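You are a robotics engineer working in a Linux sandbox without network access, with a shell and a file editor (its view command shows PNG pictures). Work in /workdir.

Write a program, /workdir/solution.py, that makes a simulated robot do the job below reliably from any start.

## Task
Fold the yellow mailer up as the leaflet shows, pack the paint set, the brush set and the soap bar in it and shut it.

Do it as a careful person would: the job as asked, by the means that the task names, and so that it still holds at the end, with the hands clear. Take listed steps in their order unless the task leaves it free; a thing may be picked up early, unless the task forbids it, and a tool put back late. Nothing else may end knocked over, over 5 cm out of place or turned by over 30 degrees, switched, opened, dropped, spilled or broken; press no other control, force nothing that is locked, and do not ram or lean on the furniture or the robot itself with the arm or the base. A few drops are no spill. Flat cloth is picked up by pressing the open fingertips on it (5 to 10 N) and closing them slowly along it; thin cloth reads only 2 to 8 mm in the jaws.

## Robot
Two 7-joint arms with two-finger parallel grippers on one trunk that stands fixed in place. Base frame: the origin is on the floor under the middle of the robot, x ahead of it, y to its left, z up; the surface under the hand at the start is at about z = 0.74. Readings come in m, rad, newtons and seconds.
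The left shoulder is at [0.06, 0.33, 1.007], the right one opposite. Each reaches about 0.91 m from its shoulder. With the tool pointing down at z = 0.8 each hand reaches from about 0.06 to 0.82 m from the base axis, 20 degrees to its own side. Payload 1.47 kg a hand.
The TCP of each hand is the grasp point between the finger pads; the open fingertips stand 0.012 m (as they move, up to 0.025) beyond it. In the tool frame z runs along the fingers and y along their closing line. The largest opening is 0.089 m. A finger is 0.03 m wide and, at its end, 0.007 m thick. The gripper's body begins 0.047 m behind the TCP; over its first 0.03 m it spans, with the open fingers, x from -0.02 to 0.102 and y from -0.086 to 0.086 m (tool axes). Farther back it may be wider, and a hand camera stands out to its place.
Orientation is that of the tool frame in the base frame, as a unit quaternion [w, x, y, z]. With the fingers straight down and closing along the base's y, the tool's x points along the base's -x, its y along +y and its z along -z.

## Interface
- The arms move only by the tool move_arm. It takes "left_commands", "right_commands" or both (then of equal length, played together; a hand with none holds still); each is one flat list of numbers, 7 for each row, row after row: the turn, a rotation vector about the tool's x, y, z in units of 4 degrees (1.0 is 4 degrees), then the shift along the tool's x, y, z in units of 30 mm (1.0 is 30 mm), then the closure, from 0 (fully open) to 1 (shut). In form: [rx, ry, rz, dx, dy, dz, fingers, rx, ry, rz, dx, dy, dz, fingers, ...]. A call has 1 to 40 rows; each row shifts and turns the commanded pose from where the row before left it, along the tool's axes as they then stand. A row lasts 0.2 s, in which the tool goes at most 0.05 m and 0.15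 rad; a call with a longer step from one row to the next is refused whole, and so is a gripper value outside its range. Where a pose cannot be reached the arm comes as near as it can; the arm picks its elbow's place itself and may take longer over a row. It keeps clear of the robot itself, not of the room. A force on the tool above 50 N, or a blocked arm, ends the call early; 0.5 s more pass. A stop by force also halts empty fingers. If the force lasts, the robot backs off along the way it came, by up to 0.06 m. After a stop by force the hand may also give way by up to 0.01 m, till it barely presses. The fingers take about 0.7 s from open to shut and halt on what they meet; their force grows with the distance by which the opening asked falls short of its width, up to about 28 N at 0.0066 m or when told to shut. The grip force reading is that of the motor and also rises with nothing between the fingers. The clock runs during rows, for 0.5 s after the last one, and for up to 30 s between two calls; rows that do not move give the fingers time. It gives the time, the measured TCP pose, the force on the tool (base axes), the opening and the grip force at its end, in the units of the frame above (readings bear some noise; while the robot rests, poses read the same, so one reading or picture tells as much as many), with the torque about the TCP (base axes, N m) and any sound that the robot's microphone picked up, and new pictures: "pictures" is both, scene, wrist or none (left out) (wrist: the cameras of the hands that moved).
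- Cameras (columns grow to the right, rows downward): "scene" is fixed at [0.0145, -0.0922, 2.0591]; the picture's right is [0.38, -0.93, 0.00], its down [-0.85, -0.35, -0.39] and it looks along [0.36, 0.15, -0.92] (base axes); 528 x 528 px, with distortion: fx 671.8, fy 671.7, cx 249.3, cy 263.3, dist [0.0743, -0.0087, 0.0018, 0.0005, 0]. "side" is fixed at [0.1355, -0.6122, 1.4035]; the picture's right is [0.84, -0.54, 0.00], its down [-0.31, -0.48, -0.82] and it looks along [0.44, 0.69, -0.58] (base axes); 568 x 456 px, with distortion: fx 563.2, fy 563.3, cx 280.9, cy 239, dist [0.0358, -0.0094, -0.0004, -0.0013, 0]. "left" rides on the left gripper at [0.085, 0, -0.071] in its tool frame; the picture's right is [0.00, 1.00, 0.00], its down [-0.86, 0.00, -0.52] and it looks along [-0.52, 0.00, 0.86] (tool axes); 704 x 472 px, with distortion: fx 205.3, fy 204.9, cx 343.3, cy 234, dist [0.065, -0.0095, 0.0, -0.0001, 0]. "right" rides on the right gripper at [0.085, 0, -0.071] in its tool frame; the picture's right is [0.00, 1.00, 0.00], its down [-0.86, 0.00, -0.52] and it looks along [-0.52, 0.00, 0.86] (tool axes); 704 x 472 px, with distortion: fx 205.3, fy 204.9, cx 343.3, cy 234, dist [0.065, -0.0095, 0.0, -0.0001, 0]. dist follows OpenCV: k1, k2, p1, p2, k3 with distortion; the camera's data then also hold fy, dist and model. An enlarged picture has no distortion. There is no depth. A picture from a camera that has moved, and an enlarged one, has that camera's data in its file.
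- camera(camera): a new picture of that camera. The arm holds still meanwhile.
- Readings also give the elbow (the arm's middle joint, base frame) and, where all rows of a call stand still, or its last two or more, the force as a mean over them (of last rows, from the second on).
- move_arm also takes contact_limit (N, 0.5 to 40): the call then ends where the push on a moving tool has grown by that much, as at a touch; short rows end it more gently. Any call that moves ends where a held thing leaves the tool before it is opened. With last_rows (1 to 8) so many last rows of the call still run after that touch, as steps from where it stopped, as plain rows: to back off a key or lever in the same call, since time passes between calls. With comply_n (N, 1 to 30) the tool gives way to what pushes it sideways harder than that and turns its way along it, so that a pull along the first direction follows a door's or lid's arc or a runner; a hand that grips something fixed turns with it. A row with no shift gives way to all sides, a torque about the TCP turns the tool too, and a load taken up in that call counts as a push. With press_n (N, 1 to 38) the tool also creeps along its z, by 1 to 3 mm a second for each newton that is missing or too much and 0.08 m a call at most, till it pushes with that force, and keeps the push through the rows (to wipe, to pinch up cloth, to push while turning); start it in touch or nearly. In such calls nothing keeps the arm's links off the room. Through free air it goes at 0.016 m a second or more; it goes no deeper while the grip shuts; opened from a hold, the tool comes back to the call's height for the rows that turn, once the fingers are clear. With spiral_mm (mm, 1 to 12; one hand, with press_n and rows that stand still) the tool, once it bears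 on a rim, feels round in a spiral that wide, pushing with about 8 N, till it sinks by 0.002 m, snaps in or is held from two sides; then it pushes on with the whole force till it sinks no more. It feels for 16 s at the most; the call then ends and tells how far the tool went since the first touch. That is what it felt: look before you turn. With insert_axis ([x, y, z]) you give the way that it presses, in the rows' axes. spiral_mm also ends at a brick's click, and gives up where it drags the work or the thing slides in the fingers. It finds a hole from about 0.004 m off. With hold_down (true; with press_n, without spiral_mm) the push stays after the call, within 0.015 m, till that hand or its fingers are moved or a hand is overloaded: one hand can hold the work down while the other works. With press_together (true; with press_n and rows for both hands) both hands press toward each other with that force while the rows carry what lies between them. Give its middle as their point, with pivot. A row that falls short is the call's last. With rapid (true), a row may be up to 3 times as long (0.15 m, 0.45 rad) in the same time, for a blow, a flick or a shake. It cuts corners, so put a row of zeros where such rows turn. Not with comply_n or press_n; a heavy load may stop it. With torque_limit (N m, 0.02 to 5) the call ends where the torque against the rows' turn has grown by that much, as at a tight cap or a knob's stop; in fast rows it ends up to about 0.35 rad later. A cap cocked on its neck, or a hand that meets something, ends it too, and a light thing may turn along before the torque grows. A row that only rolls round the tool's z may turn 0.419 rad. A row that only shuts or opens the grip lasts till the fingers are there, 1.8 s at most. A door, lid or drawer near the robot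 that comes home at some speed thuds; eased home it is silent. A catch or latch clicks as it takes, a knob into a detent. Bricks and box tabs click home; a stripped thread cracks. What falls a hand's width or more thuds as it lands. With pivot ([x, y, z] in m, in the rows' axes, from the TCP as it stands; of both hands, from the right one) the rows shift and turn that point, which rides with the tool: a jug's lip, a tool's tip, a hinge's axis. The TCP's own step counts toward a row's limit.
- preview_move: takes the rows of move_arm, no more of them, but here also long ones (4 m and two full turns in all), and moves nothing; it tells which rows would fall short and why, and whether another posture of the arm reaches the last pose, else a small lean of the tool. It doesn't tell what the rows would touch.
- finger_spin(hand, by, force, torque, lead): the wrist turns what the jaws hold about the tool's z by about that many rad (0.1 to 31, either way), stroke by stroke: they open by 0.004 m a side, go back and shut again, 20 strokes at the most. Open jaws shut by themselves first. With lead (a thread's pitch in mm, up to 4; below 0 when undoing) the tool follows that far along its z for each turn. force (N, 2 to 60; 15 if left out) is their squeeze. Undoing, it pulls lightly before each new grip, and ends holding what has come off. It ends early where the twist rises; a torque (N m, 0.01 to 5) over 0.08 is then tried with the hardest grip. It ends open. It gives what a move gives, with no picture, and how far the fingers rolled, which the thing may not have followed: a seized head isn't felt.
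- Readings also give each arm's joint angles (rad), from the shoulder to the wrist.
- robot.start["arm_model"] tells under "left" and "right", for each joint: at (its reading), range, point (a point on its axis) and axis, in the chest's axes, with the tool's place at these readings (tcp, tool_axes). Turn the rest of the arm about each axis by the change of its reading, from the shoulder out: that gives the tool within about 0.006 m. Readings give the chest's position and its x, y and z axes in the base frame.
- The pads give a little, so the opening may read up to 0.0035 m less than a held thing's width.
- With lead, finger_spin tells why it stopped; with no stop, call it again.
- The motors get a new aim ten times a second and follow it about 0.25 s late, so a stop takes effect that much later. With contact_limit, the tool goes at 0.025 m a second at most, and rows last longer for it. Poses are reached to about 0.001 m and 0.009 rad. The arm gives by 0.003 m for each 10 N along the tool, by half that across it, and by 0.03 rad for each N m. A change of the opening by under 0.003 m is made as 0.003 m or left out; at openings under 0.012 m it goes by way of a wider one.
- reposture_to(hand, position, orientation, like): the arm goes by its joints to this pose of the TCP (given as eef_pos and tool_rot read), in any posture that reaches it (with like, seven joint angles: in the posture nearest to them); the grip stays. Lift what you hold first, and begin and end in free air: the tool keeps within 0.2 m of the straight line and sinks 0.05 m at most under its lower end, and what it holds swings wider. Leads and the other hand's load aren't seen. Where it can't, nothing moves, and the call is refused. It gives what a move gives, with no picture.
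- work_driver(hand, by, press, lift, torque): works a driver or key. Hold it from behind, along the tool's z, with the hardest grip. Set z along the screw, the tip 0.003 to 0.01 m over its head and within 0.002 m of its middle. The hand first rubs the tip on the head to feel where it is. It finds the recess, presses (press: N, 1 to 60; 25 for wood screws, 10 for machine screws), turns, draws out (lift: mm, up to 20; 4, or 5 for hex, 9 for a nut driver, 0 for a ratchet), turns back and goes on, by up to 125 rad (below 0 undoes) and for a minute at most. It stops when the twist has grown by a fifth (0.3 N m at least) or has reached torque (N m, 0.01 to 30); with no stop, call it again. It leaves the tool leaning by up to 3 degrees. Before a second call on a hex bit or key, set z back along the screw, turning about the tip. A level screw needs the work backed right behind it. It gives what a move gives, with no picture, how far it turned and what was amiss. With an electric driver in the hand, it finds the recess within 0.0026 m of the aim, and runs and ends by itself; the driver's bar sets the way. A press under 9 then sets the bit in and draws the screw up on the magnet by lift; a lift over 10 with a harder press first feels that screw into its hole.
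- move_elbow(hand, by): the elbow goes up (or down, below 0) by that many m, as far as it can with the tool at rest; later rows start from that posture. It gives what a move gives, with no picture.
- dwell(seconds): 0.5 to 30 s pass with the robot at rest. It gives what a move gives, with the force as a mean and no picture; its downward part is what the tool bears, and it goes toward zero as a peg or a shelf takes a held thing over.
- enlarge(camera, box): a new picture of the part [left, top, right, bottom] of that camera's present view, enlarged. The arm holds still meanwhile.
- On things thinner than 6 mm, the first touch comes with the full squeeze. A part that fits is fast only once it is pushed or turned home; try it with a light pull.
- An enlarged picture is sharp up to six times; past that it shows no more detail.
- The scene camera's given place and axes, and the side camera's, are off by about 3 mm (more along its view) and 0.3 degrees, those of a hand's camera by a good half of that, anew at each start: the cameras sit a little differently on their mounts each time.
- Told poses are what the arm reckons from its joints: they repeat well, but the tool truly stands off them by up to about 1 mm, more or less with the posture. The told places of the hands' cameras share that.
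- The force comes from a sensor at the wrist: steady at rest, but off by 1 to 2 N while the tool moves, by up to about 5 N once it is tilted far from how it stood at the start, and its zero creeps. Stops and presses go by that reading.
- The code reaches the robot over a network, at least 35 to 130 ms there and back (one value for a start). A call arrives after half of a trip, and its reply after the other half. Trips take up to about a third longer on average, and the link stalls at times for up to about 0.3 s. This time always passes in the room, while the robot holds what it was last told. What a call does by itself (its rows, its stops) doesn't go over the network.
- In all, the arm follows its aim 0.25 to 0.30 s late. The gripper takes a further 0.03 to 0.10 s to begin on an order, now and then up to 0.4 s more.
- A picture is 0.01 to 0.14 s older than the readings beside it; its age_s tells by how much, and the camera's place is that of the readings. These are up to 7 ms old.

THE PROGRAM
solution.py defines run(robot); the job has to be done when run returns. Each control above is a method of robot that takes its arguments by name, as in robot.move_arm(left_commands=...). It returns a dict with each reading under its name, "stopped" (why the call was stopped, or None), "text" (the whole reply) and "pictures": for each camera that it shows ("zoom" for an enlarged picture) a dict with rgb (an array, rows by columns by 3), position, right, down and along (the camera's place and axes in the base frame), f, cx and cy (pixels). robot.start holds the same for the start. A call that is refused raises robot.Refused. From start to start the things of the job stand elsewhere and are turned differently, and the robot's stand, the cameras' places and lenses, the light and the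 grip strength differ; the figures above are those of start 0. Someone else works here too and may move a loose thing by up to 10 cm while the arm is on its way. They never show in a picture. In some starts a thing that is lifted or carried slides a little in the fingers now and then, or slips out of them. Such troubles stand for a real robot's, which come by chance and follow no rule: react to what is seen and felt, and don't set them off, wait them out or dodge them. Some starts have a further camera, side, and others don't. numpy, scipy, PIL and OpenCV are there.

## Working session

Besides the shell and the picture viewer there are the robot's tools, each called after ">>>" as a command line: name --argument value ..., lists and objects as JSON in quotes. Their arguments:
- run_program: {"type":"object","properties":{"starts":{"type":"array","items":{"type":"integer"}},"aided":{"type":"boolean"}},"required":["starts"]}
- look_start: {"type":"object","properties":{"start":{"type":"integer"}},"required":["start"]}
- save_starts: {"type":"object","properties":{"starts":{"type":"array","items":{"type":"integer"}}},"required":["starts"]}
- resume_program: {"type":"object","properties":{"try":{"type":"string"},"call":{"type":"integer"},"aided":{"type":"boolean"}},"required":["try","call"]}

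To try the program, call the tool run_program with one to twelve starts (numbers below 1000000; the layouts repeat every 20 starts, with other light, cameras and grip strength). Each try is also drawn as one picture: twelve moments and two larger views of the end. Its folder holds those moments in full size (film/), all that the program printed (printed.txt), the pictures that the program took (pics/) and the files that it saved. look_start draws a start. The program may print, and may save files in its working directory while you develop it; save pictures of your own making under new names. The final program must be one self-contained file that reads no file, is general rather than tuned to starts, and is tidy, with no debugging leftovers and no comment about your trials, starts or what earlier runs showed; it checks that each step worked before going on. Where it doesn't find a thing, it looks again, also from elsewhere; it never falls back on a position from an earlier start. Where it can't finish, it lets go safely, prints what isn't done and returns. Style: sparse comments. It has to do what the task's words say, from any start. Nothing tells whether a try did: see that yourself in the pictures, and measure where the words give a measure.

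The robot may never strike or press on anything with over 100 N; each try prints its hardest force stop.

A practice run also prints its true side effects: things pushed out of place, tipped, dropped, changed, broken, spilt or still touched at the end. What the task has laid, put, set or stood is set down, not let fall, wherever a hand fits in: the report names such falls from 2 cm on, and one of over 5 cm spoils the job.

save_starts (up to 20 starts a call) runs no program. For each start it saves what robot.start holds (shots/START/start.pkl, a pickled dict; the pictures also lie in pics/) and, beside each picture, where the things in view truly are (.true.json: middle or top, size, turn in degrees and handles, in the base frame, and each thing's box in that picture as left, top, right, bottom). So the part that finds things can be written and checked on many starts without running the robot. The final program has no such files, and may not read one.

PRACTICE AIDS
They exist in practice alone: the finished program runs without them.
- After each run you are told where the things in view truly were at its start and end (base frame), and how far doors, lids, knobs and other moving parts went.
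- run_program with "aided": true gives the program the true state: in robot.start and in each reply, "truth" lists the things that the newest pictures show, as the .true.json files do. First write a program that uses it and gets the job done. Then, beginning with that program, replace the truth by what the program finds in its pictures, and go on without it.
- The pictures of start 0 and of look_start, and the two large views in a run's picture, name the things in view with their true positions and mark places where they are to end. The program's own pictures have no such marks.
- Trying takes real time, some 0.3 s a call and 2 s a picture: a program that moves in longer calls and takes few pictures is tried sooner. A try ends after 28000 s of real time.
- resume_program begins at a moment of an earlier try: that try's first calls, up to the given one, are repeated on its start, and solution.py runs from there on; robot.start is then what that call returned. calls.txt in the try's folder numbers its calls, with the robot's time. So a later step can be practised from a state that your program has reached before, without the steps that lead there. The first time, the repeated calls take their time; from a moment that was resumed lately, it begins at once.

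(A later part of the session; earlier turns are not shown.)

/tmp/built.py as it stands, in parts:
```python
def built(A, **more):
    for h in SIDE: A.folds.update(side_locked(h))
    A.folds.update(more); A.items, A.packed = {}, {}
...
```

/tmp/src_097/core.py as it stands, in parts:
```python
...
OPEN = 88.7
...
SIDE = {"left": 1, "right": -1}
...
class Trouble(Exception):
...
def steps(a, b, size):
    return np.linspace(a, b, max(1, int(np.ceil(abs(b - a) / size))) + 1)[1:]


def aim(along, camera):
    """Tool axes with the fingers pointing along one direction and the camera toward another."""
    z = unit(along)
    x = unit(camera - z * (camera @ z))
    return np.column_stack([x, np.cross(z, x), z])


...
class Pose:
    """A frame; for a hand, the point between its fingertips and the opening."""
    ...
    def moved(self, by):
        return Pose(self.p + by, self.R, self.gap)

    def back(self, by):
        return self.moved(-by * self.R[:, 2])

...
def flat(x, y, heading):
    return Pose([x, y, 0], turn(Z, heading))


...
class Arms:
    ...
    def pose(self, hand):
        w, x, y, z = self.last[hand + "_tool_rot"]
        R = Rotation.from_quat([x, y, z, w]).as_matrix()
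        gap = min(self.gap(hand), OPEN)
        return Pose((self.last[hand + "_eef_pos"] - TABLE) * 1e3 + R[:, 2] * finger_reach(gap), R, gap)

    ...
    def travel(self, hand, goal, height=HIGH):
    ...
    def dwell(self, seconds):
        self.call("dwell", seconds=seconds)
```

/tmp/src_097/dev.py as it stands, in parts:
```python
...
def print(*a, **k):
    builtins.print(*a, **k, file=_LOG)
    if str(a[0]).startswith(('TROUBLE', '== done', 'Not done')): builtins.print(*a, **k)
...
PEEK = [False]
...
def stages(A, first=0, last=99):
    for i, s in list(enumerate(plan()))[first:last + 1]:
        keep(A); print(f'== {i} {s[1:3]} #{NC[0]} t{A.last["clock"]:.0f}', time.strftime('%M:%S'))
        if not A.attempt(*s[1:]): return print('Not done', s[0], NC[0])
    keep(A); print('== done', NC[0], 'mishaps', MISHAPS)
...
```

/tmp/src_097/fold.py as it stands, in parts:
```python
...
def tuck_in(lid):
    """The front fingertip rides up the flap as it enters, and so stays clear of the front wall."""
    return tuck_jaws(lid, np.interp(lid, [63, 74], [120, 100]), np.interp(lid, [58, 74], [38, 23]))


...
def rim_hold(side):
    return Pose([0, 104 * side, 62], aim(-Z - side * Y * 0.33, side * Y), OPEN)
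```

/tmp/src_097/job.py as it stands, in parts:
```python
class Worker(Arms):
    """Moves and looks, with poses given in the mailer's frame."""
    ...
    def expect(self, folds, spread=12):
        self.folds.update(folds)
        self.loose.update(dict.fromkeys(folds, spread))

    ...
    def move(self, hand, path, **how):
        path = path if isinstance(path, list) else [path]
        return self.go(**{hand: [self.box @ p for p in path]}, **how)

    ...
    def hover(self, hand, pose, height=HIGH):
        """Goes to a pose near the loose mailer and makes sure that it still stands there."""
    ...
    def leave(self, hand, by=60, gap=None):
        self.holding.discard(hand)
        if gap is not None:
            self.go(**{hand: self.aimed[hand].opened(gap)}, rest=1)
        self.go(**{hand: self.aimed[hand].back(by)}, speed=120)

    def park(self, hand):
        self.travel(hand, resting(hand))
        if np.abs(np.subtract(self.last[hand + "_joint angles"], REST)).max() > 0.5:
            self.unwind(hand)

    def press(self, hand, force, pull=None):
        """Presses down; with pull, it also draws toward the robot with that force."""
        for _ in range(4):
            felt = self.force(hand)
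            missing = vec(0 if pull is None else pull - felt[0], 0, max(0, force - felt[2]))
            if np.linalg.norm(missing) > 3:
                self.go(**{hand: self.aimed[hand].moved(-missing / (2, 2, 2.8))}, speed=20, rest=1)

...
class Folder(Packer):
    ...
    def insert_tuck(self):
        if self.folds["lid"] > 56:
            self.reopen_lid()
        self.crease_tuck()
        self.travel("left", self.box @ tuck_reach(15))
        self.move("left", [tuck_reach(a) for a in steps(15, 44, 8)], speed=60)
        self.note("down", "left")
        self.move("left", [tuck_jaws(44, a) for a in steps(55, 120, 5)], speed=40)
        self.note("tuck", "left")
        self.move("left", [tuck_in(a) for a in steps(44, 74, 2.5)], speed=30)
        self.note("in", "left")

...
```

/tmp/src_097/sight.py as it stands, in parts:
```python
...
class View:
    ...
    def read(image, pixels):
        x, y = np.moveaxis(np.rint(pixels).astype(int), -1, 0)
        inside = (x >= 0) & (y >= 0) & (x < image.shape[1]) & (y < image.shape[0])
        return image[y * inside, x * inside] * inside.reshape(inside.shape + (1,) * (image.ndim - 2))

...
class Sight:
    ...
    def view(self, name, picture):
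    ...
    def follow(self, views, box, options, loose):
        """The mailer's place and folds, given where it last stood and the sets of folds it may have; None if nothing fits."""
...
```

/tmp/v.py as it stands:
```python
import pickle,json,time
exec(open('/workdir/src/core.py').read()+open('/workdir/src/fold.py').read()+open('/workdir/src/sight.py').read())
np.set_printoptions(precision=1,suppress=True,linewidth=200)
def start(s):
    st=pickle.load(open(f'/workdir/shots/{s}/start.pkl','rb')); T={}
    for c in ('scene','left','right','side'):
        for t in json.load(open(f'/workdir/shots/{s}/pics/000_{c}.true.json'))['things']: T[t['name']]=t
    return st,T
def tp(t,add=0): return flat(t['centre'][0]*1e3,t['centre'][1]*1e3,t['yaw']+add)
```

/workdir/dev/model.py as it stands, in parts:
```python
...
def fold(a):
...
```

```bash
cd /workdir; cat > /tmp/t.py <<'E'
exec(open('/tmp/v.py').read())
import glob
from multiprocessing import Pool
def one(f):
    d=pickle.load(open(f,'rb')); out=[]
    for opts in ([{}],[{"lid":80,"tuck":97}]):
        S=Sight(); S.cloth=d['cloth']; S.drift=d['drift']; S.trust=d['trust']
        views=[S.view(n,p) for n,p in d['pictures'].items()]
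        loose={**d['loose'],'lid':8,'tuck':8}
        r=S.follow(views,flat(*d['box'][0][:2],d['box'][1]),[{**d['folds'],**o} for o in opts],loose)
        out.append(f"{S.share:.3f} lid {r[1]['lid']:.1f} tuck {r[1]['tuck']:.1f} back {r[1]['back']:.1f}" if r else 'none')
    return f[5:]+' '+' | '.join(out)
fs=[sorted(glob.glob(d+'/look_*.pkl'))[-1] for d in sorted(glob.glob('runs/09[07]_start*'))]
print('\n'.join(Pool(8).map(one,fs)))
E
python3 /tmp/t.py
```

```text
090_start25/look_435.pkl 0.868 lid 89.2 tuck 88.2 back 91.6 | 0.854 lid 80.0 tuck 97.0 back 91.5
090_start41/look_492.pkl 0.904 lid 90.1 tuck 89.0 back 91.6 | 0.905 lid 80.0 tuck 97.0 back 91.6
090_start60/look_434.pkl 0.945 lid 90.0 tuck 89.0 back 91.2 | 0.938 lid 80.0 tuck 97.0 back 91.2
090_start61/look_529.pkl 0.904 lid 90.0 tuck 89.0 back 91.1 | 0.902 lid 80.0 tuck 97.0 back 91.0
090_start63/look_435.pkl 0.940 lid 90.0 tuck 89.0 back 91.6 | 0.934 lid 80.0 tuck 97.0 back 91.6
090_start64/look_471.pkl 0.941 lid 90.0 tuck 89.0 back 91.3 | 0.935 lid 80.1 tuck 97.0 back 91.2
090_start65/look_452.pkl 0.921 lid 90.1 tuck 89.0 back 91.0 | 0.909 lid 79.2 tuck 96.0 back 91.1
090_start67/look_449.pkl 0.911 lid 90.0 tuck 89.0 back 91.9 | 0.907 lid 80.0 tuck 97.0 back 91.9
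090_start69/look_483.pkl 0.959 lid 87.4 tuck 89.0 back 91.2 | 0.955 lid 80.4 tuck 97.0 back 90.7
090_start71/look_437.pkl 0.952 lid 90.1 tuck 89.0 back 91.6 | 0.947 lid 80.1 tuck 97.0 back 91.5
090_start77/look_503.pkl 0.935 lid 90.1 tuck 89.0 back 91.4 | 0.929 lid 80.1 tuck 97.0 back 91.4
090_start86/look_507.pkl 0.948 lid 90.0 tuck 89.0 back 91.5 | 0.937 lid 80.0 tuck 97.0 back 91.4
097_start100/look_424.pkl 0.926 lid 90.1 tuck 89.0 back 91.5 | 0.922 lid 80.0 tuck 97.0 back 91.4
097_start101/look_481.pkl 0.931 lid 90.0 tuck 89.0 back 91.6 | 0.927 lid 80.0 tuck 97.0 back 91.6
097_start102/look_424.pkl 0.953 lid 90.0 tuck 89.0 back 91.5 | 0.949 lid 80.0 tuck 97.0 back 91.4
097_start103/look_423.pkl 0.932 lid 90.1 tuck 89.0 back 90.7 | 0.925 lid 80.1 tuck 97.0 back 90.7
097_start104/look_437.pkl 0.930 lid 90.0 tuck 89.0 back 91.3 | 0.924 lid 80.1 tuck 97.0 back 91.4
097_start105/look_424.pkl 0.951 lid 90.0 tuck 89.0 back 91.6 | 0.943 lid 80.1 tuck 97.0 back 91.5
097_start106/look_585.pkl 0.940 lid 90.0 tuck 89.0 back 92.7 | 0.936 lid 80.0 tuck 97.0 back 92.7
097_start107/look_415.pkl 0.905 lid 90.0 tuck 89.0 back 92.0 | 0.900 lid 80.0 tuck 97.0 back 92.0
097_start108/look_438.pkl 0.957 lid 90.0 tuck 89.0 back 91.2 | 0.949 lid 80.0 tuck 97.0 back 91.2
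097_start109/look_486.pkl 0.908 lid 90.1 tuck 89.0 back 91.1 | 0.902 lid 80.1 tuck 97.0 back 91.0
097_start110/look_451.pkl 0.944 lid 90.0 tuck 89.0 back 91.0 | 0.935 lid 79.6 tuck 96.3 back 91.1
097_start111/look_443.pkl 0.947 lid 90.1 tuck 89.0 back 90.8 | 0.947 lid 80.0 tuck 97.0 back 90.8
```

```bash
cd /workdir; python3 - <<'E'
p='src/fold.py'; s=open(p).read()
s=s.replace("np.interp(lid, [63, 74], [120, 100]), np.interp(lid, [58, 74], [38, 23]))","np.interp(lid, [67, 74], [120, 104]), np.interp(lid, [59, 74], [38, 23]))")
open(p,'w').write(s)
p='src/job.py'; s=open(p).read()
old=s[s.index('''        self.move("left", [tuck_in(a) for a in steps(44, 74, 2.5)], speed=30)'''):]
new='''        start = 44
        for inward, force in ((1, 9), (3, 13), (5, 20)):
            path = [tuck_in(a).moved(X * inward) for a in steps(start, 74, 2.5)]
            if not self.move("left", path, speed=30, options={"contact_limit": force}):
                self.note("in", "left")
                return
            self.note("blocked", "left")
            start = 52
            self.move("left", tuck_in(start).moved(X * inward), speed=30)
        raise Trouble("the tuck flap doesn't go in")

    def shut_lid(self):
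        self.hover("right", rim_hold(-1).back(30))
        self.move("right", rim_hold(-1), speed=25)
        self.press("right", 20, 2)
        if self.folds["tuck"] < 75:
            self.insert_tuck()
        else:
            self.travel("left", self.box @ lid_push(60))
        self.move("left", [lid_push(a) for a in np.linspace(80, 93, 4)], speed=30, rest=1, options={"contact_limit": 16})
        self.note("shut", "left")
        need(self.pose("left").p[2] < 61.5, "the lid doesn't go all the way down")
        self.dwell(20)
        for hand in SIDE:
            self.leave(hand, 40)
        self.park("right")
        # From behind, the lid's front edge shows against the table if it is ajar.
        self.travel("left", self.box @ Pose([40, 150, 150], aim(-Z, X), OPEN), 170)
        self.expect({"lid": 90, "tuck": 89, "left wing": 89, "right wing": 89}, 8)
        self.look([{}, {"lid": 80, "tuck": 97}, {"lid": 60, "tuck": 60}, {"lid": 70, "tuck": 38}])
        self.park("left")
        need(self.folds["lid"] > 86 and self.folds["tuck"] > 75, "the lid doesn't stay shut")
'''
s=s.replace(old,new)
open(p,'w').write(s)
E
(cat /tmp/built.py; cat <<'E'
def trial(A):
    built(A); A.box = flat(525, 0, 0); A.look(); A.look()
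    stages(A, 10, 10)
    PEEK[0] = {'tuck', 'in', 'blocked', 'shut'}
    global lid_push, tuck_in, need
    real, real_in, real_need = lid_push, tuck_in, need
    lid_push = lambda a: real(min(a, 88)); tuck_in = lambda a: real_in(a).moved(-X * 9 * (a > 50))
    need = lambda c, m: real_need(c or 'all the way' in m, m)
    let = Worker.let_go
    def lg(s):
        global lid_push, tuck_in, need
        lid_push, tuck_in, need = real, real_in, real_need; let(s)
    Worker.let_go = lg
    look = Worker.look
    def lk(s, *a):
        look(s, *a); print('     seen', {k: round(s.folds[k], 1) for k in ('lid', 'tuck', 'back')}, 'wing z', TR.get('left lid wing', {}).get('centre'))
    Worker.look = lk
    stages(A, 11, 11)
E
) | ./mk
```

```text
(no output)
```

>>> resume_program --try "079_start86" --call 396 --aided true

```text
start 86: the program ran to its end; ended at 922 s after 71 calls; force stops 0; side effects: none; picture: runs/099_start86/film.png
truly, at the start (base frame, m): yellow mailer middle [0.494, -0.164, 0.741], turned 3.0 degrees; paint set middle [0.519, 0.212, 0.749], turned 34.0 degrees; yellow mailer inside top [0.494, -0.16, 0.743], turned 3.0 degrees; brush set middle [0.481, -0.538, 0.748], turned -144.0 degrees; soap bar middle [0.384, 0.183, 0.749], turned -144.0 degrees; yellow mailer tuck flap middle [0.48, 0.108, 0.741], turned to -0.0 degrees (shut 90.0, open 0.0); yellow mailer lid middle [0.484, 0.02, 0.741], turned to -0.0 degrees (shut 90.0, open 0.0); yellow mailer left lid wing middle [0.379, 0.016, 0.741], turned to 0.0 degrees (shut 90.0, open 0.0); yellow mailer right lid wing middle [0.59, 0.027, 0.741], turned to 0.0 degrees (shut 90.0, open 0.0); yellow mailer front wall middle [0.499, -0.256, 0.741], turned to 0.0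 degrees (shut 90.0, open 0.0); yellow mailer left front ear middle [0.382, -0.262, 0.741], turned to -0.0 degrees (shut 90.0, open 0.0); yellow mailer back wall middle [0.489, -0.071, 0.741], turned to -0.0 degrees (shut 90.0, open 0.0); yellow mailer left back ear middle [0.372, -0.078, 0.741], turned to 0.0 degrees (shut 90.0, open 0.0); yellow mailer right front ear middle [0.616, -0.249, 0.741], turned to -0.0 degrees (shut 90.0, open 0.0); yellow mailer right back ear middle [0.606, -0.066, 0.741], turned to 0.0 degrees (shut 90.0, open 0.0); yellow mailer left outer wall middle [0.369, -0.17, 0.741], turned to -0.0 degrees (shut 90.0, open 0.0)
truly, at the end (base frame, m): yellow mailer middle [0.526, -0.001, 0.741], turned -89.0 degrees; paint set middle [0.524, 0.018, 0.752], turned -179.0 degrees; brush set middle [0.512, 0.0, 0.769], turned 91.0 degrees; yellow mailer right wall top middle [0.527, -0.091, 0.804], turned to 93.0 degrees (shut 90.0, open 0.0); yellow mailer left wall top middle [0.525, 0.089, 0.804], turned to 92.9 degrees (shut 90.0, open 0.0); yellow mailer right outer wall middle [0.527, -0.095, 0.773], turned to 89.6 degrees (shut 90.0, open 0.0); yellow mailer left outer wall middle [0.525, 0.092, 0.773], turned to 89.6 degrees (shut 90.0, open 0.0); yellow mailer right lid wing middle [0.525, -0.084, 0.784], turned to 88.9 degrees (shut 90.0, open 0.0); yellow mailer left lid wing middle [0.523, 0.081, 0.784], turned to 88.9 degrees (shut 90.0, open 0.0); yellow mailer right inner wall middle [0.527, -0.087, 0.773], turned to 86.3 degrees (shut 90.0, open 0.0); yellow mailer left inner wall middle [0.525, 0.085, 0.773], turned to 86.5 degrees (shut 90.0, open 0.0); yellow mailer tuck flap middle [0.467, -0.002, 0.782], turned to 93.2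 degrees (shut 90.0, open 0.0); yellow mailer lid middle [0.526, -0.001, 0.807], turned to 86.3 degrees (shut 90.0, open 0.0)
truly, parts that move: yellow mailer tuck flap turns from 90 (shut) to 0 (open) degrees: -0 at the start, -0 to 115.8 on the way, 93.2 at the end; yellow mailer lid turns from 90 (shut) to 0 (open) degrees: -0 at the start, -0.7 to 86.3 on the way, 86.3 at the end; yellow mailer left lid wing turns from 90 (shut) to 0 (open) degrees: 0 at the start, -0.9 to 93.5 on the way, 88.9 at the end; yellow mailer right lid wing turns from 90 (shut) to 0 (open) degrees: 0 at the start, 0 to 93.4 on the way, 88.9 at the end; yellow mailer front wall turns from 90 (shut) to 0 (open) degrees: 0 at the start, 0 to 89.5 on the way, 89.3 at the end; yellow mailer left front ear turns from 90 (shut) to 0 (open) degrees: -0 at the start, -0 to 89.5 on the way, 89.5 at the end; yellow mailer back wall turns from 90 (shut) to 0 (open) degrees: -0 at the start, -0 to 91.2 on the way, 91.2 at the end; yellow mailer left back ear turns from 90 (shut) to 0 (open) degrees: 0 at the start, 0 to 89.6 on the way, 89.6 at the end
== done 26 mishaps []
== done 71 mishaps []
```

```bash
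cd /workdir; sed -n '/^== 11/,$p' runs/099_start86/log.txt | cut -c1-260
```

```text
== 11 ('shut_lid', ()) #26 t816 47:53
  look #30 0.90 [526.3  -2.3   0.9] err [ 0.3 -1.3 -0.1]  li:86/90 lw:86 lt:93 lid:37 ri:86/90 rw:86 rt:93
     seen {'lid': np.float64(39.5), 'tuck': np.float64(-0.6), 'back': np.float64(90.3)} wing z [0.529, 0.082, 0.838]
 #35 t825 r [ 527.5 -106.3   60.8] e[ 5.3 -0.1 11.4] a0.9 F[-0.9 -0.7 17.3] g89.1 
 #36 t826 r [ 526.5 -106.1   60.6] e[ 5.7  0.1 12.1] a1.0 F[-0.2 -0.5 17.3] g89.7 
   crease #41 l [-47.1  60.1 127.8] g3.2 F[-2.4  0.9  1.8]
   crease #43 l [-77.8  60.1  93.6] g2.9 F[-0.8  0.7  0.8]
   crease #45 l [-52.2  60.3 148.8] g3.2 F[ 0.1  1.  -0.2]
  look #51 0.90 [527.1  -2.3   0.4] err [ 1.1 -1.3 -0.6]  li:86/90 lt:93 lid:43 ri:86/90 rt:93 tuck:50
     seen {'lid': np.float64(42.8), 'tuck': np.float64(49.3), 'back': np.float64(90.7)} wing z [0.527, 0.082, 0.833]
   down #53 l [-28.8  47.9 136.7] g66.3 F[0.2 0.1 0.2]
   tuck #56 l [-17.6  47.5 121.3] g39.1 F[-3.7  1.   1.9] r [  -1.7 -103.5   60.3] g89.7 F[-0.9  0.1 17.1] [526.  -1.   1.] lw:87.9 lid:47.2 rw:88.0 tuck:115.8 TAB v85.3 z0.2
   in #59 l [-46.4  47.6  82.8] g38.4 F[0.3 0.4 1.7] r [  -1.5 -103.2   60.4] g89.7 F[-1.   0.7 16.9] [526.  -1.   1.] lw:88.6 lid:72.8 rw:88.8 tuck:101.8 TAB v85.3 z0.2
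   shut #62 l [-57.2  47.9  65. ] g66.3 F[0.  0.9 2.2] r [  -1.5 -103.1   60.4] g89.7 F[-0.7  1.  16.8] [526.  -1.   1.] lw:88.9 lid:86.1 rw:89.0 tuck:93.3 TAB v85.3 z0.2
  look #70 0.96 [526.7  -1.    0.1] err [ 0.7  0.  -0.9]  li:86/90 lt:93 lid:86 ri:86/90 rt:93/90 tuck:93/97
     seen {'lid': np.float64(86.0), 'tuck': np.float64(97.0), 'back': np.float64(91.0)} wing z [0.523, 0.081, 0.784]
== done 71 mishaps []
```

```bash
cd /workdir && wc -l src/*.py && cat mkfinal && ls runs | tail -5
```

```text
  291 src/core.py
   98 src/dev.py
  177 src/fold.py
  718 src/job.py
   26 src/main.py
  313 src/sight.py
 1623 total
#!/usr/bin/env python3
import re, py_compile, sys
parts = [open(f'/workdir/src/{n}.py').read() for n in ('core', 'fold', 'sight', 'job', 'main')]
s = ''.join(parts)
s = s.replace('    def log(self, hands, stopped):\n        pass\n\n', '')
s = ''.join(l for l in s.splitlines(True) if not re.match(r'\s*(self\.note\(|self\.log\(|self\.share = )', l))
out = sys.argv[1] if len(sys.argv) > 1 else '/workdir/solution.py'
open(out, 'w').write(s)
compile(s, out, 'exec')
assert not re.search(r'\bnote\b|\bTR\b|truth|open\(', s)
names = re.findall(r'^\s*def (\w+)|^(\w+) = |^class (\w+)', s, re.M)
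for n in (''.join(t) for t in names):
    if not n.startswith('__') and len(re.findall(r'\b' + n + r'\b', s)) < 2: print('unused', n)
print(len(s.splitlines()), 'lines')
097_start109
097_start110
097_start111
098_start86
099_start86
```

```bash
cd /workdir && grep -n "def " src/job.py && sed -n '/def shut_lid/,$p' src/job.py
```

```text
6:    def __init__(self, robot):
12:    def shoot(self, names=CAMERAS):
15:    def expect(self, folds, spread=12):
19:    def look(self, options=({},)):
27:    def look_around(self, options=({},)):
37:    def move(self, hand, path, **how):
41:    def approach(self, hand, pose, by=25, height=HIGH, speed=60):
45:    def hover(self, hand, pose, height=HIGH):
55:    def pinch(self, hand, pose, what):
60:    def leave(self, hand, by=60, gap=None):
66:    def park(self, hand):
71:    def press(self, hand, force, pull=None):
79:    def let_go(self):
94:    def attempt(self, step, arguments, options):
112:    def survey(self):
133:    def inside(self, place):
136:    def hemmed(self, place):
140:    def check_items(self):
147:    def find(self, views, name, near=None):
161:    def seek(self, name):
176:    def patch(self, *shapes):
184:    def footprint(self, name, margin):
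188:    def work_area(self, dragging):
195:    def item_grip(self, name):
215:    def take(self, name):
248:    def reach(self, hand, pose):
254:    def on_top(self, name):
257:    def drag_item(self, hand, name, way):
268:    def centre(self, hand, name):
278:    def carries(self, hand, name):
281:    def set_down(self, hand, name, pose):
292:    def handy(self, hand):
297:    def carry(self, hand, name, goal):
313:    def stow(self, name, area):
329:    def in_the_way(self, dragging):
333:    def too_far(self, name):
336:    def clear(self, dragging=False):
342:    def pack(self, name):
382:    def grip_seen(self, hand, name, grip):
392:    def at_brink(self, slack=0):
396:    def drag(self):
424:    def bring_to_edge(self):
444:    def scoop_front(self):
455:    def raise_front(self):
469:    def raise_back(self):
493:    def take_front(self, hand, angle, place, lean=12):
503:    def fold_ears(self, hand):
519:    def crease_side(self, far):
531:    def roll(self, hand, start, end):
539:    def press_ears(self, hand):
545:    def lock_tabs(self, hand):
558:    def raise_side(self, hand):
589:    def roll_side(self, hand):
624:    def check_side(self, hand):
629:    def fold_wings(self):
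649:    def reopen_lid(self):
662:    def crease_tuck(self):
678:    def insert_tuck(self):
698:    def shut_lid(self):
    def shut_lid(self):
        self.hover("right", rim_hold(-1).back(30))
        self.move("right", rim_hold(-1), speed=25)
        self.press("right", 20, 2)
        if self.folds["tuck"] < 75:
            self.insert_tuck()
        else:
            self.travel("left", self.box @ lid_push(60))
        self.move("left", [lid_push(a) for a in np.linspace(80, 93, 4)], speed=30, rest=1, options={"contact_limit": 16})
        self.note("shut", "left")
        need(self.pose("left").p[2] < 61.5, "the lid doesn't go all the way down")
        self.dwell(20)
        for hand in SIDE:
            self.leave(hand, 40)
        self.park("right")
        # From behind, the lid's front edge shows against the table if it is ajar.
        self.travel("left", self.box @ Pose([40, 150, 150], aim(-Z, X), OPEN), 170)
        self.expect({"lid": 90, "tuck": 89, "left wing": 89, "right wing": 89}, 8)
        self.look([{}, {"lid": 80, "tuck": 97}, {"lid": 60, "tuck": 60}, {"lid": 70, "tuck": 38}])
        self.park("left")
        need(self.folds["lid"] > 86 and self.folds["tuck"] > 75, "the lid doesn't stay shut")
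```

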